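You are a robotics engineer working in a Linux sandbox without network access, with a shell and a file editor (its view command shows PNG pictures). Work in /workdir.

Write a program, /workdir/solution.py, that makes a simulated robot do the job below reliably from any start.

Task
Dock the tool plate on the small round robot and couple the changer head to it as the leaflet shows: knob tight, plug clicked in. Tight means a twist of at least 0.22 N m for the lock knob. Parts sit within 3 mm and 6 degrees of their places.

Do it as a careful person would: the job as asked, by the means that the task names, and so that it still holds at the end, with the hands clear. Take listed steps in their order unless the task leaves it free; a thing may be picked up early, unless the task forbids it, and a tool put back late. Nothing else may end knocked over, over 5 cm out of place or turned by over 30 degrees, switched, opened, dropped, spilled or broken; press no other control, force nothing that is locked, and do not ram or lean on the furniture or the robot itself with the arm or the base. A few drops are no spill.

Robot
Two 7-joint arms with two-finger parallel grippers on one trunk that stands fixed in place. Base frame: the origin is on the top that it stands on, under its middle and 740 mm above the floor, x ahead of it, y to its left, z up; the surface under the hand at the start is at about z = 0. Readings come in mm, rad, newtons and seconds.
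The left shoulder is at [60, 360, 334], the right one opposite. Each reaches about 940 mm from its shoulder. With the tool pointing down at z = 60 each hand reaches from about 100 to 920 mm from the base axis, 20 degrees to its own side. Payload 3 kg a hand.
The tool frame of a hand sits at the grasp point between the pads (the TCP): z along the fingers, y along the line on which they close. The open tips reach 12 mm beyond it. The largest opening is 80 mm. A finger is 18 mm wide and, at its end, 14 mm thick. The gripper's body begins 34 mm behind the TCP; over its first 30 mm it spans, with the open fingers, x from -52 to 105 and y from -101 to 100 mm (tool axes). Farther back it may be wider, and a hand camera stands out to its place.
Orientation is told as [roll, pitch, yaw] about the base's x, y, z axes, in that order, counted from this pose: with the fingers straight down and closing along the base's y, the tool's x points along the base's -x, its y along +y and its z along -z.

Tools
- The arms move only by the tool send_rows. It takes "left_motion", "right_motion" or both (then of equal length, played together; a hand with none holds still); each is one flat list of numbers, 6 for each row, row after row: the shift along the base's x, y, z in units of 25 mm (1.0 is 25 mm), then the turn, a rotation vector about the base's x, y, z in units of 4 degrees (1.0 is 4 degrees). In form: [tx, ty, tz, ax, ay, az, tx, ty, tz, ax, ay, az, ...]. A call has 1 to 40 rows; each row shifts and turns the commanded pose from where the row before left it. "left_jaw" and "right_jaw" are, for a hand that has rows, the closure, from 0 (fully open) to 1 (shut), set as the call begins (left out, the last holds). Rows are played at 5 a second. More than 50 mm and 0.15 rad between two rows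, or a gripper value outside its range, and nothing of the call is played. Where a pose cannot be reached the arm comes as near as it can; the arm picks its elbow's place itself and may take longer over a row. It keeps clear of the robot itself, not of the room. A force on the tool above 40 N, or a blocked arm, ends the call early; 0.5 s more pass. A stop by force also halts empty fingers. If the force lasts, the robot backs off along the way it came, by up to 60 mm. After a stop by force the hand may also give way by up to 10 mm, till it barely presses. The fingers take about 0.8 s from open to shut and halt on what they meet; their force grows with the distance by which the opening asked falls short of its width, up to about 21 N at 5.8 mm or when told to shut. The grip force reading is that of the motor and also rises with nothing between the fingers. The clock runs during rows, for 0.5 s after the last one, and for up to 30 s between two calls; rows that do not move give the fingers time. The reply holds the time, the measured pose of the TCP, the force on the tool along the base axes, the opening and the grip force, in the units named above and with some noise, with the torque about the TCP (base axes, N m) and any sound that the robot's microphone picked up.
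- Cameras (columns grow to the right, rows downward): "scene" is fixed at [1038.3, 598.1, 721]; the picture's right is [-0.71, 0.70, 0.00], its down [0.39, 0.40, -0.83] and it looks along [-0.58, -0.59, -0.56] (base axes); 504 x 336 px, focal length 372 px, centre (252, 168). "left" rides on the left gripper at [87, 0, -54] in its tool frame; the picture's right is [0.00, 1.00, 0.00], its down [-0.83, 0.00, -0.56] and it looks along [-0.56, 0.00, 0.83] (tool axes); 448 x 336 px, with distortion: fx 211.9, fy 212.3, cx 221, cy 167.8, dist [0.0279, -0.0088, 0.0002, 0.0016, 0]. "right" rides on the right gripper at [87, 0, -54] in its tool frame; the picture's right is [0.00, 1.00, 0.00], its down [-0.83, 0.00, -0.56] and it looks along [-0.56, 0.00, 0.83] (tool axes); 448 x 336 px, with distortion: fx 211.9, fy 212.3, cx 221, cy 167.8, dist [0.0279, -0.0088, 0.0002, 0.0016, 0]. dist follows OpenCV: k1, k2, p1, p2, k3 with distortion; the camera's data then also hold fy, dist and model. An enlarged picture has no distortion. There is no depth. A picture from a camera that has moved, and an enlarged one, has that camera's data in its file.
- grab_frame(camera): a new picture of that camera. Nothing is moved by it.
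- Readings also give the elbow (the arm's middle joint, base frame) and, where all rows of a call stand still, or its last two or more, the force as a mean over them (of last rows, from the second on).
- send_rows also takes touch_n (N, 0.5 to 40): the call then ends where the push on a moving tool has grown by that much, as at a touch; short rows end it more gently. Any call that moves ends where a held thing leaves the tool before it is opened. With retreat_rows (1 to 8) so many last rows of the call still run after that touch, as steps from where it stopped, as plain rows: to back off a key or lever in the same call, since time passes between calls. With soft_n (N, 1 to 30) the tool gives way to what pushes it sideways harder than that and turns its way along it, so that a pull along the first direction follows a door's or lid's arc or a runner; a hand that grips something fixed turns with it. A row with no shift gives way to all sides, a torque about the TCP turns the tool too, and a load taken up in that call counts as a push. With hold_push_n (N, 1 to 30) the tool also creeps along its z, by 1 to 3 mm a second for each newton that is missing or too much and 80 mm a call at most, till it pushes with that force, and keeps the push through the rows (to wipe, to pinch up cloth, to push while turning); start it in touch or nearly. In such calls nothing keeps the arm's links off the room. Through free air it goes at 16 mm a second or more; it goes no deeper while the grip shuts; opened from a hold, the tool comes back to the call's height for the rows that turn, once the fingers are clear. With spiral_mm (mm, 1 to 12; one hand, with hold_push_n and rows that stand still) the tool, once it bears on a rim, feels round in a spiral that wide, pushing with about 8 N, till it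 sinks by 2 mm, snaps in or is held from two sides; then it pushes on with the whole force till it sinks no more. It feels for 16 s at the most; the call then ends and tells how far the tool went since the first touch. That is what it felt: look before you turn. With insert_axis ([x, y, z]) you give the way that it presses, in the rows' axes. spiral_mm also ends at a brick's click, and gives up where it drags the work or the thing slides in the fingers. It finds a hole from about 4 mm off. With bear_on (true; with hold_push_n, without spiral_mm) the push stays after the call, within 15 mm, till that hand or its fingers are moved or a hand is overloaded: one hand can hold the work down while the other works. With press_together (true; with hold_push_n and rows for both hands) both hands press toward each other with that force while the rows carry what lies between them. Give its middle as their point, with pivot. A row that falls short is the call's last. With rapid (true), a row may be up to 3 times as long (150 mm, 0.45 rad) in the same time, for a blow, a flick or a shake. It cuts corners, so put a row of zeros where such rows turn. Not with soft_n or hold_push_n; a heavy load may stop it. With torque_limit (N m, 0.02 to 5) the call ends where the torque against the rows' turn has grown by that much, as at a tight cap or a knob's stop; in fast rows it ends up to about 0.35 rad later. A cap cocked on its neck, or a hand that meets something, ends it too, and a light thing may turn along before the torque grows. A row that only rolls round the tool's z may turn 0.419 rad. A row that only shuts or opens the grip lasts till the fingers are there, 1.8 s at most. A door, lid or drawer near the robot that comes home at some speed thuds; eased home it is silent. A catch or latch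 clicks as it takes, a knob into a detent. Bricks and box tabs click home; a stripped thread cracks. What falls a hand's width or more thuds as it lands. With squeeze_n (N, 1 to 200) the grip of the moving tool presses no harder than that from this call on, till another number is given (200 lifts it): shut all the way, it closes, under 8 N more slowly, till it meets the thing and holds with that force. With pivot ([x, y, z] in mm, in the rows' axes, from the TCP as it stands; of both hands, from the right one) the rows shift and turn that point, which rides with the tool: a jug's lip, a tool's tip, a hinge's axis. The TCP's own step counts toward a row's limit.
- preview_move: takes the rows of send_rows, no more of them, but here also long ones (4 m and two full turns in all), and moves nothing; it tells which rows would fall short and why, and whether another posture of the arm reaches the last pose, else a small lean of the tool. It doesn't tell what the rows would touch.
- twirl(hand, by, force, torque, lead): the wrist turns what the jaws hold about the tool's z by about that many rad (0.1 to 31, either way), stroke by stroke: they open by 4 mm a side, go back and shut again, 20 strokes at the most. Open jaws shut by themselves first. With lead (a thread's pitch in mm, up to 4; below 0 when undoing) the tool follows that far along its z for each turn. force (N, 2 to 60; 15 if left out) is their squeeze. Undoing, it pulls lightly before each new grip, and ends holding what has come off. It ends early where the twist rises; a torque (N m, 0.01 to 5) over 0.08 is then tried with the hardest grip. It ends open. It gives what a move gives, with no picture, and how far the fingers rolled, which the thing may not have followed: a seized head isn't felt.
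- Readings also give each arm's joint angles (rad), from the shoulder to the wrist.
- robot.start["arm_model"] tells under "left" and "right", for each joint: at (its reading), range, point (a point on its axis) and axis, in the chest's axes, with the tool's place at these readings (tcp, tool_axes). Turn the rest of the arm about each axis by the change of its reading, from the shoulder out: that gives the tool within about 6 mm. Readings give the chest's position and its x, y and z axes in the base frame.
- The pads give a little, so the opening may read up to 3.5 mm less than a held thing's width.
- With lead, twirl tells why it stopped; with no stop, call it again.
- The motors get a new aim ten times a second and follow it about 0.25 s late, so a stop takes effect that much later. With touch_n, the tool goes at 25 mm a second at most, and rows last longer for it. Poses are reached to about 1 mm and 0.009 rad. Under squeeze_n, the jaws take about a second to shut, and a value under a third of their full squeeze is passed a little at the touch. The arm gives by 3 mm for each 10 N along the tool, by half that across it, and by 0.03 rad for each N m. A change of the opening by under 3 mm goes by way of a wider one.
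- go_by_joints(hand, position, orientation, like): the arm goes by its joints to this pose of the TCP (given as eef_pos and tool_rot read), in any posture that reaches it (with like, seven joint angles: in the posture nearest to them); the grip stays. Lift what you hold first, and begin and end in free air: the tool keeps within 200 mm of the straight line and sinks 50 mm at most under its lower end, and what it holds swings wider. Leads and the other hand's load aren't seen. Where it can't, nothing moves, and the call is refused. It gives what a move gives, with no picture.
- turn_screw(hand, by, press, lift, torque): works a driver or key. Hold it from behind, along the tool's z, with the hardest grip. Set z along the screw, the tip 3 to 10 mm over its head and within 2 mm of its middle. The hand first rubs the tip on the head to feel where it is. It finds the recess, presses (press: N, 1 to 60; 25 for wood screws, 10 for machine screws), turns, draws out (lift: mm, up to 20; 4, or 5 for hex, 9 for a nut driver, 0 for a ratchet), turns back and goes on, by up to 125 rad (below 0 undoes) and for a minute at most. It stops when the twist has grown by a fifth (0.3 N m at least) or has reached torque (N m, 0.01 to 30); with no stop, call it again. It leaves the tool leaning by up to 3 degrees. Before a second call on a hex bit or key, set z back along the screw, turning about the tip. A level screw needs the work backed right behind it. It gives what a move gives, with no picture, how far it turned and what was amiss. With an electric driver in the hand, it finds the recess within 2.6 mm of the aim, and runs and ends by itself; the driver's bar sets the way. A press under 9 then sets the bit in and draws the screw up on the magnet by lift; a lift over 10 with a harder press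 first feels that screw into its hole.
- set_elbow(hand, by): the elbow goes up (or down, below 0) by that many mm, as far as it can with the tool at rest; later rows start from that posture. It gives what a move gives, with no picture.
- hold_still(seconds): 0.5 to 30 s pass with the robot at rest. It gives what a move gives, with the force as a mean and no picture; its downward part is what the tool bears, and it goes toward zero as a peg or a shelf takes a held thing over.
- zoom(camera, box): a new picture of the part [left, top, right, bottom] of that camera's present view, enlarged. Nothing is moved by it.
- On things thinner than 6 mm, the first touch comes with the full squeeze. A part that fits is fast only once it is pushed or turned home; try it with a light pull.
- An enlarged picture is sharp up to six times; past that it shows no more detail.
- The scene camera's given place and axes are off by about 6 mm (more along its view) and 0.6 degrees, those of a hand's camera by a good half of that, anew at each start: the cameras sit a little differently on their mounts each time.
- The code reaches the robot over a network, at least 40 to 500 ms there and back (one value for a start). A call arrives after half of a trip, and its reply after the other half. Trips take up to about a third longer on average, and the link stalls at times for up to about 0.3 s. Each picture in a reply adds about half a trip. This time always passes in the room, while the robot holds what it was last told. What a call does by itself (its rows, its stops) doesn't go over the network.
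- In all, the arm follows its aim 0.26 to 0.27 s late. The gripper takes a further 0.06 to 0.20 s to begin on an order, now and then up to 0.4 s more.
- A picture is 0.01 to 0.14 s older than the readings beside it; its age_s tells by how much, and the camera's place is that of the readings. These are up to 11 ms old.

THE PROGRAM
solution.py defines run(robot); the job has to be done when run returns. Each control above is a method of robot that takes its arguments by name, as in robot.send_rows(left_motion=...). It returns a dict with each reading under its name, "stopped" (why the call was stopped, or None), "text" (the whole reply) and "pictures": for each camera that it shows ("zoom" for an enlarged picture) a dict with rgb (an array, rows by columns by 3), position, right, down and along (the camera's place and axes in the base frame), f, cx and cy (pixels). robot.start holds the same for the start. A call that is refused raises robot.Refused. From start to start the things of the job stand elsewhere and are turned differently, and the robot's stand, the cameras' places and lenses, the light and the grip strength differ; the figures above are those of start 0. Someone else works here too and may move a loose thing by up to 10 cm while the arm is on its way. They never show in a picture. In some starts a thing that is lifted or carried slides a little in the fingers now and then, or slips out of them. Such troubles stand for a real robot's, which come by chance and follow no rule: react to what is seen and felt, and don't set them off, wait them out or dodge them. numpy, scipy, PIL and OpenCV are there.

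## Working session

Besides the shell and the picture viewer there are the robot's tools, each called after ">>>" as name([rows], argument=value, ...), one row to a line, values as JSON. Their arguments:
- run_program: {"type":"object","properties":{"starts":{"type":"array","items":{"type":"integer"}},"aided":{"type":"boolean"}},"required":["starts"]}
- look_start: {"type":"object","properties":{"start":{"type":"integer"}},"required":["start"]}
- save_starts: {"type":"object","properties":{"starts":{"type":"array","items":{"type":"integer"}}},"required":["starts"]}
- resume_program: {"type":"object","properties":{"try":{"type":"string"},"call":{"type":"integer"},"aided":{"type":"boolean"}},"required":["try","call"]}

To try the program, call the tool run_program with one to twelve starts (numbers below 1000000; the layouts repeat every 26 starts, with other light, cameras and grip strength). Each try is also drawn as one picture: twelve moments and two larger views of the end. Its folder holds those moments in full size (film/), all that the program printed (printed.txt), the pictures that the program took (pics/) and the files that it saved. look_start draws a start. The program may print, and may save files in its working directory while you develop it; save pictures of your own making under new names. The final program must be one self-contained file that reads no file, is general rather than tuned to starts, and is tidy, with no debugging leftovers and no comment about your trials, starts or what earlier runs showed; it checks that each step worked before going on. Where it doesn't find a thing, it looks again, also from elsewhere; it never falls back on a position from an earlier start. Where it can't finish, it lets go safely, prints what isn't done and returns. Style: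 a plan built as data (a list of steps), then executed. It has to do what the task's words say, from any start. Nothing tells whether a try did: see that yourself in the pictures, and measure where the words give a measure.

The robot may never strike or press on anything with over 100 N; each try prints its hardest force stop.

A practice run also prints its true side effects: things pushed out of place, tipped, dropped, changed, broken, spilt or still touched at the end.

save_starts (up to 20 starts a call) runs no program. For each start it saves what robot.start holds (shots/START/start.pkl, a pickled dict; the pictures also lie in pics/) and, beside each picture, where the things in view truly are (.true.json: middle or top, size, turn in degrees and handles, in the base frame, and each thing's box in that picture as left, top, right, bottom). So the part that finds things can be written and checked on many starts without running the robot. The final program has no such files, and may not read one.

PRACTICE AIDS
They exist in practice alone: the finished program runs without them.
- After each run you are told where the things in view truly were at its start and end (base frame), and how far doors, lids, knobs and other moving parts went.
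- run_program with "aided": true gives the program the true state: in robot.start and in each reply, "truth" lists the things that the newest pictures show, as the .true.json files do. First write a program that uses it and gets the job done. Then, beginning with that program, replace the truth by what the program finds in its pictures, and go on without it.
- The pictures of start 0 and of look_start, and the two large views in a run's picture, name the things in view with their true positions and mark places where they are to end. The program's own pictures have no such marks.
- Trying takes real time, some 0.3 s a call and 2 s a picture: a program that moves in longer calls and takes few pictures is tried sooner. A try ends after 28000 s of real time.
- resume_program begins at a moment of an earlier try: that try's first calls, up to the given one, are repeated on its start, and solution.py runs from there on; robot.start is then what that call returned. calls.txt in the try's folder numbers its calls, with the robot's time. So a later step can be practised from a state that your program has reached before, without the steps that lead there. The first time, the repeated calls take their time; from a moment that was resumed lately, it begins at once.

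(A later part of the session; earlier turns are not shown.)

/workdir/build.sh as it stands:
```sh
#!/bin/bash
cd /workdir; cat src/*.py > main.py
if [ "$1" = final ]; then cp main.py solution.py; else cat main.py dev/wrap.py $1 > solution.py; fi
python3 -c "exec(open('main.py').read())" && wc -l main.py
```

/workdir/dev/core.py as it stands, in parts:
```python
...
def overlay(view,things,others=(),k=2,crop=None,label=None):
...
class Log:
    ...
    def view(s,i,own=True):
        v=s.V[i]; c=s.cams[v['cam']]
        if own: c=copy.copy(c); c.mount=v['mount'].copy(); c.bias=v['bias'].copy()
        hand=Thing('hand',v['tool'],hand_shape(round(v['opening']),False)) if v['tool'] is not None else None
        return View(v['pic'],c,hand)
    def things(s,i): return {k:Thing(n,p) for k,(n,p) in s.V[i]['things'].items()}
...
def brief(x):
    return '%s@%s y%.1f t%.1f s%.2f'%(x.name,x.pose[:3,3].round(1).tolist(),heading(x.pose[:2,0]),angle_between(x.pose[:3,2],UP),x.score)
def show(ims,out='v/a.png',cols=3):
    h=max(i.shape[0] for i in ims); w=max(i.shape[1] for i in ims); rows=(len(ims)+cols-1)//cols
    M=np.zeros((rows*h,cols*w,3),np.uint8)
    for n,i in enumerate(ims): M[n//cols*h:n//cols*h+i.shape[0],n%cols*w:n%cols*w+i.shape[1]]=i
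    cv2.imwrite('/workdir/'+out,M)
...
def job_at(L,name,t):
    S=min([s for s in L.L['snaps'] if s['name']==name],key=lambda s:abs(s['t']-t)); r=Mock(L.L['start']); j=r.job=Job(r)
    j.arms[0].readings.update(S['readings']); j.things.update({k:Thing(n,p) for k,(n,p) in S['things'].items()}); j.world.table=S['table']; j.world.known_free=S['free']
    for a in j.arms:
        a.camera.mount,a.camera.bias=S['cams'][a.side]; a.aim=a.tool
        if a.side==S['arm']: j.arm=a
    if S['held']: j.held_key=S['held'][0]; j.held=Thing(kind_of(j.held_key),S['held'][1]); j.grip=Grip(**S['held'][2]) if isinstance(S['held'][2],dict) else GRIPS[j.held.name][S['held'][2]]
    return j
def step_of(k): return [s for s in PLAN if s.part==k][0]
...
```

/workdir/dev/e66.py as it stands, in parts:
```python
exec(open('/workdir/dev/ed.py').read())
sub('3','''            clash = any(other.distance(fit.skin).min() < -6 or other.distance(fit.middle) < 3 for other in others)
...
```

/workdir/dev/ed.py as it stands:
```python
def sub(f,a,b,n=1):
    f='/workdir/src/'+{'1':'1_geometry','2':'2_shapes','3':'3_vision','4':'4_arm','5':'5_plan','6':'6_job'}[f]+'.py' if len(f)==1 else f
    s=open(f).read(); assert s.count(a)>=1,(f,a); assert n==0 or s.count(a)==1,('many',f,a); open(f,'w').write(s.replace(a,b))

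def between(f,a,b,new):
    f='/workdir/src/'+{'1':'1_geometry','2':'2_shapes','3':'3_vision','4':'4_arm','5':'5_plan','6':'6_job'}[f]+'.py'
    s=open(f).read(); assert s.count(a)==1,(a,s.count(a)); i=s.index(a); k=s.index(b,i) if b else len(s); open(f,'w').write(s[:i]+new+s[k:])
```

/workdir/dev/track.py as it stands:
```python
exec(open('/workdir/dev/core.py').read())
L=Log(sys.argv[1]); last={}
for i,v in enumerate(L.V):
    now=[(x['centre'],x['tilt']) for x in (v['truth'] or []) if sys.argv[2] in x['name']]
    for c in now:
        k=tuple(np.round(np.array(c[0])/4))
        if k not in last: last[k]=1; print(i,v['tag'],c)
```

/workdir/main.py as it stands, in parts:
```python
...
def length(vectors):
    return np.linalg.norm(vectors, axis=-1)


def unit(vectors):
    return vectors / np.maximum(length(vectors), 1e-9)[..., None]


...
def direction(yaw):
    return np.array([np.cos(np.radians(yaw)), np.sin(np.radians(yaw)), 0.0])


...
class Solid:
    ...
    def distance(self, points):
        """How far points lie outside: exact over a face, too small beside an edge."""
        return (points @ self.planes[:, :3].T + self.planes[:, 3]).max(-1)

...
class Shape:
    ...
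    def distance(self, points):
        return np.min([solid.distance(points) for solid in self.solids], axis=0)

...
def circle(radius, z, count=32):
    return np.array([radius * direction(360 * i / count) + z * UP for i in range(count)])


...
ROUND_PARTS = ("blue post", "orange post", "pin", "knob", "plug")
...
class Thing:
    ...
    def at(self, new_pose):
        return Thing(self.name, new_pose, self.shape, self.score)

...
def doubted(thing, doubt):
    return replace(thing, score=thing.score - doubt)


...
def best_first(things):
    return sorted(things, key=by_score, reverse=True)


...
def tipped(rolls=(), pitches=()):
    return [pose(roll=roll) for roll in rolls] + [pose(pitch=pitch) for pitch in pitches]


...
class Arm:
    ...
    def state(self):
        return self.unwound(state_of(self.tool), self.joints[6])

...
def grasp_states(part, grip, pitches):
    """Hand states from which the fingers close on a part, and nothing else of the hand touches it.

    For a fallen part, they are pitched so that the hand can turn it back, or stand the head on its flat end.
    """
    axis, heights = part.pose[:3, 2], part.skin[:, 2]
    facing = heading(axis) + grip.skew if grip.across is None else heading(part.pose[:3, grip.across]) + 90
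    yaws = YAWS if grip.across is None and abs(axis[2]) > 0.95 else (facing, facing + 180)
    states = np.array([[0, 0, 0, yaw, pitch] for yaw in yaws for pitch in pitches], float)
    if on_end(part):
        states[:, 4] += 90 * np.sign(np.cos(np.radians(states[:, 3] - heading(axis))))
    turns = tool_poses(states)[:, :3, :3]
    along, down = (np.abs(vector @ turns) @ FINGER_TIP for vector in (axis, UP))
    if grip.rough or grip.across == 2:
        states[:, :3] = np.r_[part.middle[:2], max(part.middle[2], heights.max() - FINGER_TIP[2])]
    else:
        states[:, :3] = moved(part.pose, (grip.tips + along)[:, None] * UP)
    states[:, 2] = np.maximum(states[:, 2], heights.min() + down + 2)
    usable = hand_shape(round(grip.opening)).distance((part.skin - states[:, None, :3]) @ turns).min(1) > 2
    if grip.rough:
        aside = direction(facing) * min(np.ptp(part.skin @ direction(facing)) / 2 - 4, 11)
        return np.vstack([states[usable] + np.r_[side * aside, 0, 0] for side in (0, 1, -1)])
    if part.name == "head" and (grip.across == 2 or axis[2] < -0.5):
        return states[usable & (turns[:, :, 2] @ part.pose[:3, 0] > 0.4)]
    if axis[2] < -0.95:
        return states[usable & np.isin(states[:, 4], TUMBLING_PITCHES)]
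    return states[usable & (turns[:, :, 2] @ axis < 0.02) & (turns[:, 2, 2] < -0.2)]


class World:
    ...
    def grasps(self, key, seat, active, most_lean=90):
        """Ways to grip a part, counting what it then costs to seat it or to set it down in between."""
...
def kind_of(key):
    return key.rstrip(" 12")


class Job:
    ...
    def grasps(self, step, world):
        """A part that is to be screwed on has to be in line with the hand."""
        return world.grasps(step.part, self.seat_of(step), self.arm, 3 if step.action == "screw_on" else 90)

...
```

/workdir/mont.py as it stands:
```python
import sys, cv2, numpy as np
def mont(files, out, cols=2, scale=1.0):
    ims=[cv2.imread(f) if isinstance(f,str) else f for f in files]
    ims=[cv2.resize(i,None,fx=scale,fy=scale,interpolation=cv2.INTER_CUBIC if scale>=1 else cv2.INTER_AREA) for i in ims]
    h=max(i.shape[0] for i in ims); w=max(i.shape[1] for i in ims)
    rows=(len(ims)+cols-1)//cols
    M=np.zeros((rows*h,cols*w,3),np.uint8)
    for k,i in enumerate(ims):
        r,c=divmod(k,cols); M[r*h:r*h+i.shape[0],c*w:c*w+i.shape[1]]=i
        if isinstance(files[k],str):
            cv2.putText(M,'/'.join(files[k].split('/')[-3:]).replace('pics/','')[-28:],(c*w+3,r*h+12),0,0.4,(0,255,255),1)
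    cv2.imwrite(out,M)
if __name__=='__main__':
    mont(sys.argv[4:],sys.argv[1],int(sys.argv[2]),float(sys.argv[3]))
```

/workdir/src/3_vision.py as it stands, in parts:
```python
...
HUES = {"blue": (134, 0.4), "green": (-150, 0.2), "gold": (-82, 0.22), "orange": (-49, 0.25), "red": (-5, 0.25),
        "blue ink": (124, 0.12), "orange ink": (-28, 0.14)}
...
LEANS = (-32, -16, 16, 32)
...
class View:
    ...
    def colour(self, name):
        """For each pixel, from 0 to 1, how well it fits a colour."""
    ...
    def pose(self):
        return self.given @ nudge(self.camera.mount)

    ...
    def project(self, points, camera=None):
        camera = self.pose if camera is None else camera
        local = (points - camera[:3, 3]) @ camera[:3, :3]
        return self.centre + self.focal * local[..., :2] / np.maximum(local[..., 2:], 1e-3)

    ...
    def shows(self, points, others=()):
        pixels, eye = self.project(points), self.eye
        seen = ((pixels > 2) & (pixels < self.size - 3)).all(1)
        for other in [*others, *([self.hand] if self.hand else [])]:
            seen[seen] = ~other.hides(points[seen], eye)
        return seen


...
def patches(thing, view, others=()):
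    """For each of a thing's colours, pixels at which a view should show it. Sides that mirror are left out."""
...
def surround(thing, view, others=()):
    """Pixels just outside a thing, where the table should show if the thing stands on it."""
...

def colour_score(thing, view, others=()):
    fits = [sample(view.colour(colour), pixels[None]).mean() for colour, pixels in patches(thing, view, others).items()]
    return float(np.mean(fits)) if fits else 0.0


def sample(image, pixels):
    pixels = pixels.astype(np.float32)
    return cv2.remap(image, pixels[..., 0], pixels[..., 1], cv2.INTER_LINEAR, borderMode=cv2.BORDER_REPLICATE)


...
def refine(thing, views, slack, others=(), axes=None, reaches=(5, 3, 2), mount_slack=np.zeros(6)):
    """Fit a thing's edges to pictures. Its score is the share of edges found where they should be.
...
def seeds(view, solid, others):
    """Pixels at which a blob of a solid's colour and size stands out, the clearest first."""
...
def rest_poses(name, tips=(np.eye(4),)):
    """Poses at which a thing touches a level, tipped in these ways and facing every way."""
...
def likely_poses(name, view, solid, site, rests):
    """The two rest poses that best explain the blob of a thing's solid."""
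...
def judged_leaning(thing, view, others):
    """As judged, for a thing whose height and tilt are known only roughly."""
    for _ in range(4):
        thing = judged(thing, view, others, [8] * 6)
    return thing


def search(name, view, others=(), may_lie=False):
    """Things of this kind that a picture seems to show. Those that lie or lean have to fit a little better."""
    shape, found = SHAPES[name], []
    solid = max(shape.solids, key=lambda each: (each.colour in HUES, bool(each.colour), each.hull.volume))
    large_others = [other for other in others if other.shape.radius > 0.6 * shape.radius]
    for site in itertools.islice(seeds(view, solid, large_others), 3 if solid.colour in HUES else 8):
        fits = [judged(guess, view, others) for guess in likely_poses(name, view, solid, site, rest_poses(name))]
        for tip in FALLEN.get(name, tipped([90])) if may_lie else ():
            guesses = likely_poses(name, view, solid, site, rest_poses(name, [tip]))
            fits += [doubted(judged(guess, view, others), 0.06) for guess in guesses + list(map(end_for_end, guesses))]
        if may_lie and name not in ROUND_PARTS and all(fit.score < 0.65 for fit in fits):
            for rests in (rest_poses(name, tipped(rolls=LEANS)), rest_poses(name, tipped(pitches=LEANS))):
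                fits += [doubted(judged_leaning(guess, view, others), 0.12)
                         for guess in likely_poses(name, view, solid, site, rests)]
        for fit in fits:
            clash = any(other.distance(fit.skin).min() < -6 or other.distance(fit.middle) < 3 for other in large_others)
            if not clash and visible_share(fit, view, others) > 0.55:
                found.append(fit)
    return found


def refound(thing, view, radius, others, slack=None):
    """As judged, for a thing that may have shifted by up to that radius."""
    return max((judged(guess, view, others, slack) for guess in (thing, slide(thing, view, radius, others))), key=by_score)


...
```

```bash
cd /workdir; cp -r src src_031; cat dev/core.py; cat dev/a70.py; echo ------; cat dev/a71.py; cat dev/wrap.py; cat tr.sh; ls runs | tail -15
```

```text
import glob,pickle,json,time,sys
sys.path.insert(0,'/workdir')
for f in sorted(glob.glob('/workdir/src/*.py')): exec(compile(open(f).read(),f,'exec'))
from mont import mont
def overlay(view,things,others=(),k=2,crop=None,label=None):
    im=cv2.resize(view.rgb[...,::-1].astype(np.uint8),None,fx=k,fy=k,interpolation=cv2.INTER_CUBIC)
    for t in things:
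        _,px,_=outline(t,view,[o for o in list(others)+list(things) if o is not t])
        for u in px: cv2.circle(im,(int(((u[0]+.5)*k-.5)*16),int(((u[1]+.5)*k-.5)*16)),12,(0,255,0) if 'plug' not in t.name else (255,0,255),-1,cv2.LINE_AA,4)
    if crop is not None:
        c=(view.project(things[0].middle)*k).astype(int); im=cv2.getRectSubPix(im,(2*crop,2*crop),(float(c[0]),float(c[1])))
    if label: cv2.putText(im,label,(4,16),0,.5,(0,255,255),1)
    return im
def tp(l):
    T=np.eye(4); T[:3,:3]=l['R']; T[:3,3]=l['p']; return T
exec(open('/workdir/dev/truth.py').read())
class LR:
    def __init__(s,start): s.start=start
class Log:
    def __init__(s,run):
        s.dir='/workdir/runs/'+run; s.L=pickle.load(open(s.dir+'/log.pkl','rb')); s.r=LR(s.L['start'])
        s.cams={c:Camera(s.r,c) for c in ('scene','left','right')}; s.V=s.L['views']
    def view(s,i,own=True):
        v=s.V[i]; c=s.cams[v['cam']]
        if own: c=copy.copy(c); c.mount=v['mount'].copy(); c.bias=v['bias'].copy()
        hand=Thing('hand',v['tool'],hand_shape(round(v['opening']),False)) if v['tool'] is not None else None
        return View(v['pic'],c,hand)
    def things(s,i): return {k:Thing(n,p) for k,(n,p) in s.V[i]['things'].items()}
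    def held(s,i):
        v=s.V[i]; return Thing(kind_of(v['held'][0]),v['tool']@v['held'][1]) if v['held'] else None
    def truth(s,i): return true_things([s.V[i]['truth']])
def brief(x):
    return '%s@%s y%.1f t%.1f s%.2f'%(x.name,x.pose[:3,3].round(1).tolist(),heading(x.pose[:2,0]),angle_between(x.pose[:3,2],UP),x.score)
def show(ims,out='v/a.png',cols=3):
    h=max(i.shape[0] for i in ims); w=max(i.shape[1] for i in ims); rows=(len(ims)+cols-1)//cols
    M=np.zeros((rows*h,cols*w,3),np.uint8)
    for n,i in enumerate(ims): M[n//cols*h:n//cols*h+i.shape[0],n%cols*w:n%cols*w+i.shape[1]]=i
    cv2.imwrite('/workdir/'+out,M)
class Mock:
    """kinematic stand-in: rows are played exactly"""
    class Refused(Exception): pass
    def __init__(s,start): s.start=start; s.job=None
    def preview_move(s,**k): return {'text':''}
    def send_rows(s,**k):
        h='left' if 'left_motion' in k else 'right'; arm=[a for a in s.job.arms if a.side==h][0]; T=arm.aim.copy()
        for r in np.reshape(k[h+'_motion'],(-1,6)): T[:3,3]+=25*r[:3]; T[:3,:3]=Rotation.from_rotvec(4*r[3:],degrees=True).as_matrix()@T[:3,:3]
        st=arm.unwound(state_of(T),arm.joints[6]+np.radians(np.reshape(k[h+'_motion'],(-1,6))[:,5].sum()*4)*arm.roll_sign); q=arm.solve(st[None])[0][0]
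        print('   move',h,len(k[h+'_motion'])//6,st.round().tolist())
        out={h+'_eef_pos':T[:3,3]-arm.camera.bias,h+'_tool_rot':Rotation.from_matrix((T@TOOL_DOWN)[:3,:3]).as_euler('xyz'),h+'_joint angles':q,'stopped':None,'text':''}
        if h+'_jaw' in k: out[h+'_gripper_width']=80*(1-k[h+'_jaw'])
        return out
def job_at(L,name,t):
    S=min([s for s in L.L['snaps'] if s['name']==name],key=lambda s:abs(s['t']-t)); r=Mock(L.L['start']); j=r.job=Job(r)
    j.arms[0].readings.update(S['readings']); j.things.update({k:Thing(n,p) for k,(n,p) in S['things'].items()}); j.world.table=S['table']; j.world.known_free=S['free']
    for a in j.arms:
        a.camera.mount,a.camera.bias=S['cams'][a.side]; a.aim=a.tool
        if a.side==S['arm']: j.arm=a
    if S['held']: j.held_key=S['held'][0]; j.held=Thing(kind_of(j.held_key),S['held'][1]); j.grip=Grip(**S['held'][2]) if isinstance(S['held'][2],dict) else GRIPS[j.held.name][S['held'][2]]
    return j
def step_of(k): return [s for s in PLAN if s.part==k][0]
Mock.set_elbow=lambda s,**k:{'stopped':None}
def why(w,arm,states,opening,skip=(),held=None):
    """one word for each state"""
    out=[]
    q,ok=arm.solve(states); balls=arm.balls(q); tools=tool_poses(states); hand=hand_shape(round(opening))
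    for i,s in enumerate(states):
        sl=np.r_[np.minimum(q[i]-arm.limits[:,0],arm.limits[:,1]-q[i])-[0,0,0,.04,0,0,.06],q[i,3]-.5]
        if not ok[i]: out.append('reach'); continue
        if sl.min()<.03: out.append('q%d'%(sl.argmin()+1)); continue
        back=inverse(tools[i]); G={}
        for t in w.others(*skip):
            p=t.skin; G['hand-'+t.name]=hand.distance(moved(back,p)).min()
            if held is not None: G['held-'+t.name]=held.distance(moved(back,p)).min()
            p=p[length(p[:,:2]-arm.shoulder[:2])>190]
            if len(p): G['link-'+t.name]=(length(balls[i,FOREARM][:,None]-p).min(1)-BALL_RADII[FOREARM]).min()
        G['self']=(hand.distance(moved(back,balls[i,UPPER_ARM]))-BALL_RADII[UPPER_ARM]).min(); G['floor']=moved(tools[i],hand.corners)[:,2].min()
        k=min(G,key=G.get); oh=w.overhang(balls[i:i+1])[0]; out.append(('%s%.0f'%(k,G[k]) if G[k]<25 else '.')+('/oh%.0f'%oh if oh>5 else ''))
    return ' '.join(out)
exec(open('/workdir/dev/core.py').read())
ims=[]
for run,key,P,idx in (('031_start183','blue post',(318,99,14),range(33,42)),('031_start191','pin 2',(453,14,6),range(38,60))):
    L=Log(run); P=np.array(P,float); n=0
    for i in idx:
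        v=L.view(i); T=L.things(i); T.pop(key,None); oth=list(T.values())
        if v.shows(P[None],[])[0] and n<3 and (v.shows(P[None],oth)[0] or n==0):
            F=best_first(search(kind_of(key),v,oth,True)); print(i,L.V[i]['tag'],v.shows(P[None],oth),[brief(f) for f in F[:3]]); im=overlay(v,F[:1],k=1); c=v.project(P); cv2.circle(im,(int(c[0]),int(c[1])),30,(0,255,255)); ims.append(im); n+=1
show(ims)
------
exec(open('/workdir/dev/core.py').read())
L=Log('031_start191'); P=np.array((453,14,6.)); sol=SHAPES['pin'].solids[0]; n=0
for i in range(38,119):
    v=L.view(i); T=L.things(i); T.pop('pin 2',None); oth=list(T.values())
    if v.shows(P[None],oth)[0] and n<9:
        n+=1; S=list(seeds(v,sol,oth)); d=[length(v.at_height(p,6)-P) for p,_ in S]; k=int(np.argmin(d))
        F=best_first([judged(g,v,oth) for g in likely_poses('pin',v,sol,(v.project(P),0),rest_poses('pin',tipped([90])))])
        print(i,L.V[i]['tag'][-12:],'rank',k,'of',len(S),'d %.0f'%d[k],[(brief(f),round(min(o.distance(f.skin).min() for o in oth),1),round(visible_share(f,v,oth),2)) for f in F[:1]])
print()
L=Log('031_start185'); P=np.array((425,-519,13.)); ims=[]
for i,V in enumerate(L.V):
    if any('head' in x['name'] and x['centre'][1]<-500 for x in V['truth'] or []) and len(ims)<3 and V['cam']!='scene':
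        v=L.view(i); T=L.things(i); T.pop('head',None); oth=list(T.values()); F=best_first(search('head',v,oth,True)); print(i,V['tag'],v.shows(P[None],oth),[brief(f) for f in F[:1]]); ims.append(overlay(v,F[:1],k=1))
L=Log('031_start186')
for i,V in enumerate(L.V):
    t=[x for x in (V['truth'] or []) if 'head' in x['name']]
    if t and t[0]['centre'][2]>80 and t[0]['tilt']>80 and V['tag'].endswith(('inspect','look_again')) and len(ims)<6:
        v=L.view(i); T=L.things(i); h=T.pop('head',None); oth=list(T.values()); F=[refound(h,v,14,oth)] if h else best_first(search('head',v,oth,True))[:1]; print(i,V['tag'],[(brief(f),round(refine(f,[v],[1]*6,oth).score,2),round(colour_score(f,v,oth),2),len(surround(f,v,oth))) for f in F]); ims.append(overlay(v,F,k=1))
show(ims)

# ======================= DEV WRAPPER
import pickle, time, traceback
LOG=dict(views=[],snaps=[],moves=[]); T0=time.time(); LOGF=open('dev.txt','w'); CUR={}
def dprint(*a):
    t=CUR['job'].arms[0].readings['time_s'] if 'job' in CUR else 0
    print('%6.1f'%t,*a,file=LOGF,flush=True)
class Spy:
    def __init__(s,r): s._r=r; s.start=r.start; s.Refused=r.Refused; s.truth=r.start.get('truth')
    def __getattr__(s,n):
        f=getattr(s._r,n)
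        def g(**k):
            r=f(**k)
            if n=='zoom':
                j=CUR['job']; h=k['camera']; a=[a for a in j.arms if a.side==h]
                LOG['views'].append(dict(cam=h,pic=r['pictures']['zoom'],truth=r.get('truth'),tag='/'.join(STACK[-3:]),tool=a[0].tool if a else None,opening=a[0].opening if a else None,mount=a[0].camera.mount.copy() if a else np.zeros(6),bias=a[0].camera.bias.copy() if a else np.zeros(3),things={k:(t.name,t.pose.copy()) for k,t in j.things.items()},held=(j.held_key,j.held.pose.copy()) if j.held else None))
                dprint('      pic',len(LOG['views'])-1,h)
            elif n=='preview_move':
                if 'fall short' in r['text']: dprint('      preview:',r['text'][:230].replace('\n',' '))
            else:
                h='left' if ('left_motion' in k or k.get('hand')=='left') else 'right'
                LOG['moves'].append((n,h,k,{a:b for a,b in r.items() if a not in ('pictures','truth')}))
                extra=[l for l in r['text'].split('\n') if not l.startswith(('left_','right_','chest','time_s','stopped','left joints','right joints'))]
                dprint('     ',n[:5],h[0],len(k.get(h+'_motion',[]))//6,{a:(round(b,2) if isinstance(b,float) else b) for a,b in k.items() if 'motion' not in a},r[h+'_eef_pos'],np.degrees(r[h+'_tool_rot']).round(1).tolist(),'F',r[h+'_force'],*(['tz',r[h+'_ft_torque'][2],r[h+'_grasp_force']] if STACK[-1:]==['tighten'] else []),'w',r[h+'_gripper_width'],'q',np.round(r[h+'_joint angles'],1).tolist() if n!='send_rows' or len(k.get(h+'_motion',[]))>60 else '','TOUCH' if 'changed by as much' in (r['stopped'] or '') else (r['stopped'] or '').replace('stopped in ','')[:130],str(extra)[:300] if extra else '')
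            return r
        return g
STACK=[]
def brief(x):
    if isinstance(x,Thing): return '%s@%s y%.1f t%.1f s%.2f'%(x.name,x.pose[:3,3].round(1).tolist(),heading(x.pose[:2,0]),angle_between(x.pose[:3,2],UP),x.score)
    if isinstance(x,Step): return x.part
    if isinstance(x,Arm): return x.side
    if isinstance(x,Choice): return '%s c%.0f %s w%s d%s'%(x.arm.side,x.cost,x.state.round().tolist(),x.grip and x.grip.width,x.direct)
    if isinstance(x,(str,int,float)): return x
    return ''
def traced(name):
    f=getattr(Job,name)
    def g(self,*a,**k):
        CUR['job']=self; STACK.append(name); dprint(' '*len(STACK)+name,*[brief(x) for x in a]); c0=time.process_time()
        rd=self.arms[0].readings
        LOG['snaps'].append(dict(name=name,t=rd['time_s'],args=[brief(x) for x in a],readings={k:v for k,v in rd.items() if k not in ('pictures','truth','arm_model','text')},things={k:(t.name,t.pose.copy()) for k,t in self.things.items()},held=(self.held_key,self.held.pose.copy(),dict(self.grip.__dict__)) if self.held else None,table=self.world.table,free=self.world.known_free,arm=self.arm.side,cams={x.side:(x.camera.mount.copy(),x.camera.bias.copy()) for x in self.arms}))
        try:
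            r=f(self,*a,**k); note=''
            if name=='look_in_hand': note='%s lean %.1f'%(brief(self.held),lean(self.held))
            if name=='calibrate': note='%s mount %s bias %s'%(brief(self.things['round robot']),a[0].camera.mount.round(2),a[0].camera.bias.round(2))
            if name=='look_again': note=brief(r)
            if name=='adjust': note=brief(self.things[a[0]])
            if name=='confirm': note='%s seat %s'%(brief(self.things[a[0].part]),self.seat_of(a[0])[:3,3].round(1))
            if name=='lower': note='foot %.1f seat %.1f'%(self.foot_height(),self.seat_of(a[0])[2,3])
            if name=='prepare': note='; '.join(brief(self.things[k]) if k in self.things else k+' MISSING' for k in SEARCH_ORDER)
            if name=='inspect': note=brief(self.things[a[0]]) if r else 'NOT THERE'
            if name=='find_work': note=brief(self.things['round robot'])
            if name=='feel_top': note='%.2f'%r
            if name=='approach': note=brief(r) if r else 'NONE of %d'%len(a[0])
            if name=='note_leaflet': note=brief(self.things.get('leaflet'))
            if note or time.process_time()-c0>3: dprint(' '*len(STACK)+'=>',name,note,'cpu %.1f'%(time.process_time()-c0))
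            return r
        except Trouble as t:
            dprint(' '*len(STACK)+'TROUBLE',name,t); raise
        finally: STACK.pop()
    setattr(Job,name,g)
for n in 'prepare survey note_leaflet find_work tighten calibrate inspect approach feel_top stand_back park find look_again look_in_hand fetch pick set_down push_clear line_up adjust lower set_in screw_on click_in confirm recover let_go carry_out'.split(): 
    if hasattr(Job,n): traced(n)
_run=run
def run(robot):
    try: _run(Spy(robot))
    except Exception: dprint(traceback.format_exc()); print(traceback.format_exc()[-200:])
    finally:
        LOG['start']=robot.start; pickle.dump(LOG,open('log.pkl','wb')); import resource; print('cpu %.0f s %d MB'%(time.process_time(),resource.getrusage(0).ru_maxrss/1024))
#!/bin/bash
# usage: tr.sh run_start [from] [to]
awk -v a=${2:-0} -v b=${3:-99999} '/Traceback/{exit} $1+0>=a && $1+0<=b' runs/$1/dev.txt | sed -E "s/send_ //; s/ \{\}//; s/(left|right)_jaw/jaw/; s/'//g; s/ +/ /g; s/ q *$//" | cut -c1-${W:-200}
029_start185
029_start186
029_start191
029_start193
029_start196
030_start184
030_start185
030_start186
030_start196
031_start183
031_start184
031_start185
031_start186
031_start191
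031_start196
```

```bash
cd /workdir; cat > dev/a72.py <<'E'
exec(open('/workdir/dev/core.py').read())
L=Log('031_start186'); ims=[]
for i,V in enumerate(L.V):
    t=[x for x in (V['truth'] or []) if 'head' in x['name']]
    if t and t[0]['centre'][2]>30 and t[0]['tilt']>80 and V['tag'].endswith(('look_again',)) and len(ims)<6:
        v=L.view(i); T=L.things(i); h=T.pop('head',None); oth=list(T.values()); f=refound(h,v,14,oth)
        P=patches(f,v,oth)
        print(i,V['tag'],brief(f),round(refine(f,[v],[1]*6,oth).score,2),{c:(len(p),round(float(sample(v.colour(c),p[None]).mean()),2)) for c,p in P.items()},len(surround(f,v,oth)),t[0]['centre']); im=overlay(v,[f],k=1)
        for c,p in P.items():
            for u in p: cv2.circle(im,(int(u[0]),int(u[1])),2,(0,0,255),-1)
        ims.append(im)
show(ims)
E
python3 dev/a72.py
```

```text
67 fetch/pick/look_again head@[585.0, -406.0, 81.8] y0.3 t90.0 s0.73 0.77 {np.str_('blue'): (23, 0.96)} 6 [598.0, -405.0, 84.0]
68 fetch/pick/look_again head@[585.7, -405.9, 81.8] y-0.2 t90.0 s0.13 0.84 {} 11 [598.0, -405.0, 84.0]
72 fetch/pick/look_again head@[585.2, -406.2, 81.8] y1.6 t90.0 s0.64 0.77 {np.str_('blue'): (23, 0.96)} 5 [598.0, -405.0, 84.0]
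73 fetch/pick/look_again head@[585.7, -405.9, 81.8] y-0.4 t90.0 s0.13 0.88 {} 11 [598.0, -405.0, 84.0]
```

```bash
cd /workdir; cat > dev/e70.py <<'E'
exec(open('/workdir/dev/ed.py').read())
sub('3','''def colour_score(thing, view, others=()):
    fits = [sample(view.colour(colour), pixels[None]).mean() for colour, pixels in patches(thing, view, others).items()]
    return float(np.mean(fits)) if fits else 0.0
''','''def colour_score(thing, view, others=()):
    """How well a thing's colours fit a picture. If none should show, that counts only a little against it."""
    fits = [sample(view.colour(colour), pixels[None]).mean() for colour, pixels in patches(thing, view, others).items()]
    return float(np.mean(fits)) if fits else 0.8
''')
sub('3','''    for site in itertools.islice(seeds(view, solid, large_others), 3 if solid.colour in HUES else 8):
''','''    leans = [tipped([68]), tipped([112])] if name in ROUND_PARTS else [tipped(rolls=LEANS), tipped(pitches=LEANS)]
    site_count = 3 if solid.colour in HUES else 24 if may_lie and name == "pin" else 8
    for site in itertools.islice(seeds(view, solid, large_others), site_count):
''')
sub('3','''        if may_lie and name not in ROUND_PARTS and all(fit.score < 0.65 for fit in fits):
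            for rests in (rest_poses(name, tipped(rolls=LEANS)), rest_poses(name, tipped(pitches=LEANS))):
                fits += [doubted(judged_leaning(guess, view, others), 0.12)
                         for guess in likely_poses(name, view, solid, site, rests)]
''','''        for tips in leans if may_lie and name != "pin" and all(fit.score < 0.65 for fit in fits) else ():
            fits += [doubted(judged_leaning(guess, view, others), 0.12)
                     for guess in likely_poses(name, view, solid, site, rest_poses(name, tips))]
''')
E
python3 dev/e70.py; python3 dev/track.py 031_start183 "blue" | tail -5; cat > dev/a73.py <<'E'
exec(open('/workdir/dev/core.py').read())
ims=[]
for run,key,P,idx in (('031_start183','blue post',(318,99,14),range(28,50)),('031_start191','pin 2',(453,14,6),range(38,60))):
    L=Log(run); P=np.array(P,float); n=0
    for i in idx:
        v=L.view(i); T=L.things(i); T.pop(key,None); oth=list(T.values())
        if v.shows(P[None],oth)[0] and n<6:
            t0=time.time(); F=best_first(search(kind_of(key),v,oth,True)); print(i,L.V[i]['tag'][-20:],'%.0fs'%(time.time()-t0),[brief(f) for f in F[:3]]); im=overlay(v,F[:1],k=2); c=v.project(P)*2; ims.append(cv2.getRectSubPix(im,(300,300),(float(c[0]),float(c[1])))); n+=1
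show(ims,cols=6)
E
python3 dev/a73.py
```

```text
0 prepare/find_work ([644.0, -184.0, 25.0], 0)
23 line_up/fetch/find ([677.0, -257.0, 10.0], 90)
28 line_up/fetch/find ([490.0, 233.0, 10.0], 90)
33 line_up/fetch/find ([318.0, 99.0, 14.0], 68)
162 set_in/line_up/look_in_hand ([355.0, 61.0, 10.0], 90)
33 line_up/fetch/find 4s ['blue post@[309.2, 77.5, 2.7] y156.7 t69.0 s0.72', 'blue post@[309.3, 77.5, 2.9] y159.6 t68.9 s0.71', 'blue post@[325.2, 119.7, 22.6] y-21.9 t112.0 s0.55']
35 fetch/find/inspect 3s ['blue post@[310.6, 77.7, 4.8] y161.8 t68.3 s0.75', 'blue post@[310.6, 77.7, 4.9] y161.8 t68.3 s0.73', 'blue post@[326.0, 119.8, 23.0] y-21.2 t111.6 s0.47']
37 line_up/fetch/find 3s ['blue post@[310.9, 77.9, 5.0] y165.9 t69.0 s0.71', 'blue post@[324.7, 119.7, 26.3] y-16.3 t116.9 s0.55', 'blue post@[309.8, 74.2, 10.0] y161.2 t90.0 s0.54']
42 fetch/find/survey 4s ['blue post@[311.1, 76.6, 6.1] y153.3 t69.5 s0.68', 'blue post@[311.0, 76.6, 6.0] y164.2 t69.6 s0.67', 'blue post@[325.9, 118.4, 27.6] y-14.7 t114.8 s0.58']
44 fetch/find/inspect 3s ['blue post@[310.5, 77.5, 4.9] y159.7 t68.3 s0.77', 'blue post@[310.4, 77.5, 4.6] y157.0 t68.4 s0.77', 'blue post@[327.6, 119.2, 25.4] y-20.5 t112.7 s0.53']
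46 fetch/find/survey 3s ['blue post@[312.5, 73.4, 10.0] y168.8 t90.0 s0.55', 'blue post@[321.4, 121.1, 10.0] y-9.2 t90.0 s0.55', 'blue post@[312.5, 73.5, 10.0] y168.6 t90.0 s0.55']
39 line_up/fetch/find 13s ['pin@[440.1, 28.9, 6.0] y39.9 t90.0 s0.73', 'pin@[462.3, 1.5, 6.0] y-141.4 t90.0 s0.68', 'pin@[406.2, 93.1, 6.0] y-88.1 t90.0 s0.61']
```

```bash
cd /workdir; sed -i "s/(('031_start183','blue post',(318,99,14),range(28,50)),('031_start191','pin 2',(453,14,6),range(38,60)))/(('031_start183','blue post',(318,99,14),range(33,36)),('031_start191','pin 2',(453,14,6),range(38,119)))/" dev/a73.py; python3 dev/a73.py; python3 dev/track.py 031_start191 "pin" | tail -8
```

```text
33 line_up/fetch/find 2s ['blue post@[309.2, 77.5, 2.7] y156.7 t69.0 s0.72', 'blue post@[309.3, 77.5, 2.9] y159.6 t68.9 s0.71', 'blue post@[325.2, 119.7, 22.6] y-21.9 t112.0 s0.55']
35 fetch/find/inspect 3s ['blue post@[310.6, 77.7, 4.8] y161.8 t68.3 s0.75', 'blue post@[310.6, 77.7, 4.9] y161.8 t68.3 s0.73', 'blue post@[326.0, 119.8, 23.0] y-21.2 t111.6 s0.47']
39 line_up/fetch/find 10s ['pin@[440.1, 28.9, 6.0] y39.9 t90.0 s0.73', 'pin@[462.3, 1.5, 6.0] y-141.4 t90.0 s0.68', 'pin@[406.2, 93.1, 6.0] y-88.1 t90.0 s0.61']
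67 line_up/fetch/find 11s ['pin@[441.2, 29.1, 6.0] y39.3 t90.0 s0.84', 'pin@[462.8, 2.2, 6.0] y-141.4 t90.0 s0.63', 'pin@[274.9, -28.8, 6.0] y144.3 t90.0 s0.54']
81 line_up/fetch/find 9s ['pin@[331.1, 28.9, 6.0] y-61.3 t90.0 s0.58', 'pin@[500.2, -289.3, 6.0] y-104.8 t90.0 s0.53', 'pin@[466.2, -279.7, 6.0] y75.5 t90.0 s0.52']
86 fetch/find/survey 11s ['pin@[445.2, 30.0, 6.0] y40.1 t90.0 s0.74', 'pin@[445.0, 30.2, 6.0] y40.3 t90.0 s0.74', 'pin@[467.5, 3.0, 6.0] y-140.0 t90.0 s0.67']
109 fetch/find/survey 7s ['pin@[559.0, 212.1, 6.0] y-174.5 t90.0 s0.57', 'pin@[439.9, 25.7, -0.0] y0.0 t0.0 s0.56', 'pin@[467.8, 9.2, 6.0] y-123.6 t90.0 s0.50']
110 fetch/find/inspect 1s ['pin@[441.5, 29.1, 6.0] y39.4 t90.0 s0.89', 'pin@[463.8, 1.8, 6.0] y-140.9 t90.0 s0.59', 'pin@[441.2, 28.8, 6.0] y45.0 t90.0 s0.47']
7 prepare/survey ([222.0, -43.0, 18.0], 0)
9 prepare/survey ([455.0, 58.0, 18.0], 0)
35 set_in/line_up/look_in_hand ([394.0, -81.0, 168.0], 0)
36 set_in/confirm ([396.0, -80.0, 146.0], 0)
39 line_up/fetch/find ([453.0, 14.0, 6.0], 90)
119 line_up/fetch/find ([456.0, 5.0, 6.0], 90)
```

View /workdir/v/a.png

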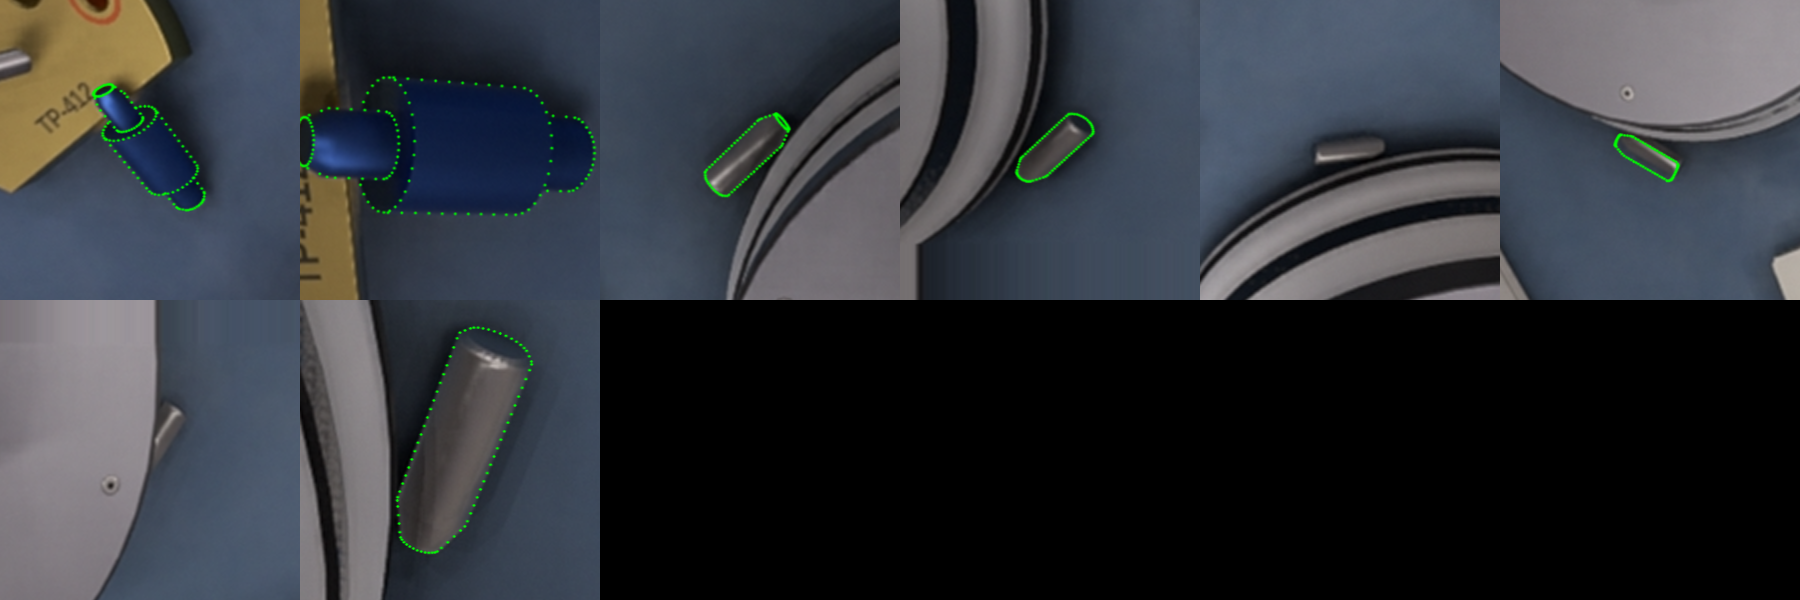

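```bash
cd /workdir; cat > dev/a74.py <<'E'
exec(open('/workdir/dev/core.py').read())
L=Log('031_start183'); t=[s['t'] for s in L.L['snaps'] if s['name']=='inspect']; 
v=L.view(35); T=L.things(35); T.pop('blue post',None); F=best_first(search('blue post',v,list(T.values()),True))[0]
j=job_at(L,'inspect',t[2]); j.things['blue post']=F; j.held=None
for c in j.grasps(step_of('blue post'),j.world)[:4]: print(c.arm.side,round(c.cost),c.state.round(),c.grip,c.direct)
L=Log('031_start191'); t=[s['t'] for s in L.L['snaps'] if s['name']=='inspect']; 
v=L.view(110); T=L.things(110); T.pop('pin 2',None); F=best_first(search('pin',v,list(T.values()),True))[0]
j=job_at(L,'inspect',t[-1]); j.held=None; C=j.centre
for r in (150,144,140,136,133,130):
    P=F.at(pose((r-length((F.middle-C)[:2]))*unit((F.middle-C)*(1,1,0)))@F.pose); j.things['pin 2']=P
    print(r,round(j.things['round robot'].distance(P.skin).min(),1),[(c.arm.side,round(c.cost),c.state.round().tolist(),c.grip.skew) for c in j.grasps(step_of('pin 2'),j.world)[:1]])
E
python3 dev/a74.py
```

```text
left 153 [317.  88.  16. -95. -15.] Grip(width=np.float64(25.53017360824186), tips=np.float64(24.5), across=None, cost=140, rough=True, skew=15) False
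left 158 [318.  99.  16. -95. -15.] Grip(width=np.float64(25.53017360824186), tips=np.float64(24.5), across=None, cost=140, rough=True, skew=15) False
left 160 [317.  88.  17. -95. -25.] Grip(width=np.float64(25.53017360824186), tips=np.float64(24.5), across=None, cost=140, rough=True, skew=15) False
left 162 [317.  88.  15. -95.   0.] Grip(width=np.float64(25.53017360824186), tips=np.float64(24.5), across=None, cost=140, rough=True, skew=15) False
150 15.3 [('right', 155, [460.0, 27.0, 17.0, 54.0, 36.0], -75)]
144 9.3 [('right', 158, [460.0, 26.0, 17.0, 54.0, 36.0], -75)]
140 5.3 [('right', 162, [458.0, 23.0, 17.0, 54.0, 30.0], -75)]
136 1.7 [('right', 165, [456.0, 19.0, 17.0, 54.0, 43.0], -75)]
133 0.8 []
130 -1.3 []
```

```bash
cd /workdir; cat > dev/e71.py <<'E'
exec(open('/workdir/dev/ed.py').read())
sub('5','''min(np.ptp(part.skin @ direction(facing)) / 2 - 4, 11)''','''np.clip(np.ptp(part.skin @ direction(facing)) / 2 - 4, 7, 11)''')
E
python3 dev/e71.py; python3 dev/a74.py | tail -6; cat dev/drops.py; cat dev/stress.py; cat dev/throw.py
```

```text
150 15.3 [('right', 155, [460.0, 27.0, 17.0, 54.0, 36.0], -75)]
144 9.3 [('right', 157, [461.0, 28.0, 17.0, 54.0, 36.0], -75)]
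140 5.3 [('right', 161, [459.0, 24.0, 17.0, 54.0, 36.0], -75)]
136 1.7 [('right', 164, [457.0, 21.0, 17.0, 54.0, 43.0], -75)]
133 0.8 [('right', 168, [455.0, 18.0, 17.0, 54.0, 43.0], -75)]
130 -1.3 []

# ======================= DEV: repeated drops of one part
def _run(spy):
    import os
    seed=int(abs(spy.start['left_eef_pos'][0])*1000+abs(spy.start['right_eef_pos'][1])*10+spy.start['pictures']['scene']['rgb'].sum()%997); rng=np.random.default_rng(seed)
    kinds=open('/workdir/dev/drops.txt').read().split(','); key=kinds[seed%len(kinds)].strip(); step=[s for s in PLAN if s.part==key][0]; print('TEST',key)
    job=Job(spy)
    def truth():
        return [(x['centre'],x['tilt']) for x in job.scene.robot.zoom(camera='scene',box=[0,0,504,336])['truth']+job.scene.robot.zoom(camera=job.arm.side,box=[2,2,446,334])['truth'] if kind_of(key) in x['name'].replace('rest ','')][:2]
    try:
        job.attempt('survey',job.prepare,tries=3)
        pre={'plate':2,'head':5}.get(key,0)
        for s in PLAN[:pre]: job.attempt(s.part,getattr(job,s.action),s)
        virtual={'plate':Thing('plate',job.seat_of(PLAN[2]))}; virtual['head']=Thing('head',virtual['plate'].pose@pose((0,0,16)))
        if step.base not in job.things: job.things[step.base]=virtual[step.base]
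        for n in range(6):
            t0=job.arm.readings['time_s']
            ok=job.attempt(key,lambda:job.held or job.fetch(step)); print('fetch',n,ok,'%.0f s'%(job.arm.readings['time_s']-t0))
            if not ok or n==5: break
            def drop():
                arm=job.arm; over=key in('plate','head') and rng.random()<.6
                for _ in range(60):
                    c=job.centre+(rng.uniform(30,135) if over else rng.uniform(150,260))*direction(rng.uniform(0,360))
                    if not over and (job.world.beyond(c,job.world.table)>-150 or length(job.world.skins(key)[:,:2]-c[:2]).min()<25): continue
                    goal=arm.unwound([*c[:2],rng.uniform(190,240),rng.uniform(0,360),rng.choice([0,0,-30,45]) if key=='knob' else 0])
                    if np.isfinite(job.world.rate(arm,goal[None],arm.opening,[key],job.held,5,10)[0]) and job.travel(arm,goal): break
                dprint('FORCED DROP',key,arm.state.round()); d=direction(rng.uniform(0,360))*25
                arm.play([arm.commanded+np.r_[d*k,0,0] for k in (1,2,3)],job.grip.width+8); arm.set_opening(0); job.recover()
            try: drop()
            except Trouble as t: print('drop:',t); job.recover()
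            print(' dropped',truth())
        if job.held and pre: print('seated',job.attempt(key,getattr(job,step.action),step))
    finally:
        job.attempt("hands clear", job.stand_back, tries=2)

# ======================= DEV: forced drops
_follow=Job.follow; DROPPED=set(); RNG={}
def follow(self,arm,states,opening=None):
    rng=RNG.setdefault('r',np.random.default_rng(int(abs(self.arms[0].robot.start['left_eef_pos'][0])*1000)))
    if self.held and arm is self.arm and self.held_key not in DROPPED and len(states)>4:
        DROPPED.add(self.held_key)
        if rng.random()<0.5:
            n=int(rng.integers(1,len(states)-1)); _follow(self,arm,states[:n],opening)
            dprint('FORCED DROP',self.held_key,arm.state.round()); print('forced drop',self.held_key,arm.state[:3].round())
            arm.play(states[n:n+3],self.grip.width+8); arm.set_opening(0)
            raise Trouble('forced')
    return _follow(self,arm,states,opening)
Job.follow=follow

# ======================= DEV: drop the head with a tilt, then fetch it
def _run(spy):
    seed=int(abs(spy.start['left_eef_pos'][0])*1000+abs(spy.start['right_eef_pos'][1])*10+spy.start['pictures']['scene']['rgb'].sum()%997); rng=np.random.default_rng(seed)
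    key='head'; step=step_=[s for s in PLAN if s.part==key][0]
    job=Job(spy)
    def truth():
        return [(x['centre'],x['tilt']) for x in job.scene.robot.zoom(camera='scene',box=[0,0,504,336])['truth']+job.scene.robot.zoom(camera=job.arm.side,box=[2,2,446,334])['truth'] if kind_of(key) in x['name']][:1]
    try:
        job.attempt('survey',job.prepare,tries=3)
        bad=0
        for s in PLAN[:5]: job.attempt(s.part,getattr(job,s.action),s)
        for n in range(9):
            t0=job.arm.readings['time_s']
            ok=job.attempt(key,lambda:job.held or job.fetch(step),tries=6); print('fetch',ok,'%.0f s'%(job.arm.readings['time_s']-t0),[t for _,t in truth()],end='; ')
            if not ok or n==8 or bad==2: break
            def drop():
                arm=job.arm
                for _ in range(400):
                    c=job.centre+rng.uniform(200,330)*direction(rng.uniform(0,360))
                    if c[1]*np.sign(arm.shoulder[1])<-100 or length(c[:2])<380 or job.world.beyond(c,job.world.table)>-190 or length(job.world.skins(key)[:,:2]-c[:2]).min()<80: continue
                    goal=arm.unwound([*c[:2],rng.uniform(190,230),rng.uniform(0,360),0])
                    if not np.isfinite(job.world.rate(arm,goal[None],arm.opening,[key],job.held,5,10)[0]) or not job.travel(arm,goal): continue
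                    ax=arm.tool[:3,0]*(1,1,0); ang=rng.choice([-1,1])*rng.uniform(35,62); rows=np.array([[0,0,0,*(ax*ang/32)]]*8); m=arm.side+'_motion'
                    if 'fall short' in spy.preview_move(**{m:rows.ravel().tolist()})['text']: continue
                    dprint('FORCED DROP',key,arm.state.round(),ang)
                    arm.call('send_rows',**{m:rows.ravel().tolist()}); arm.call('send_rows',**{m:[0]*24,arm.side+'_jaw':0.0}); arm.call('send_rows',**{m:[0]*6})
                    arm.call('send_rows',**{m:(-rows).ravel().tolist()}); arm.trust_readings(1.0); arm.set_opening(0); arm.square_up(); job.recover(); job.last_seen[key]=c; return
                print('no drop place')
            try: drop()
            except Trouble as t: print('drop:',t); job.recover()
            T=truth(); bad+=bool(T and T[0][1]>45); print('dropped',T if T and T[0][1]>10 else '')
        if job.held: print('seated',job.attempt(key,getattr(job,step.action),step),truth())
    finally:
        job.attempt("hands free", job.lay_aside, tries=3); job.attempt("hands clear", job.stand_back, tries=2)
```

```bash
cd /workdir; rm -rf src_032; cp -r src src_032; ./build.sh
```

```text
2186 main.py
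```

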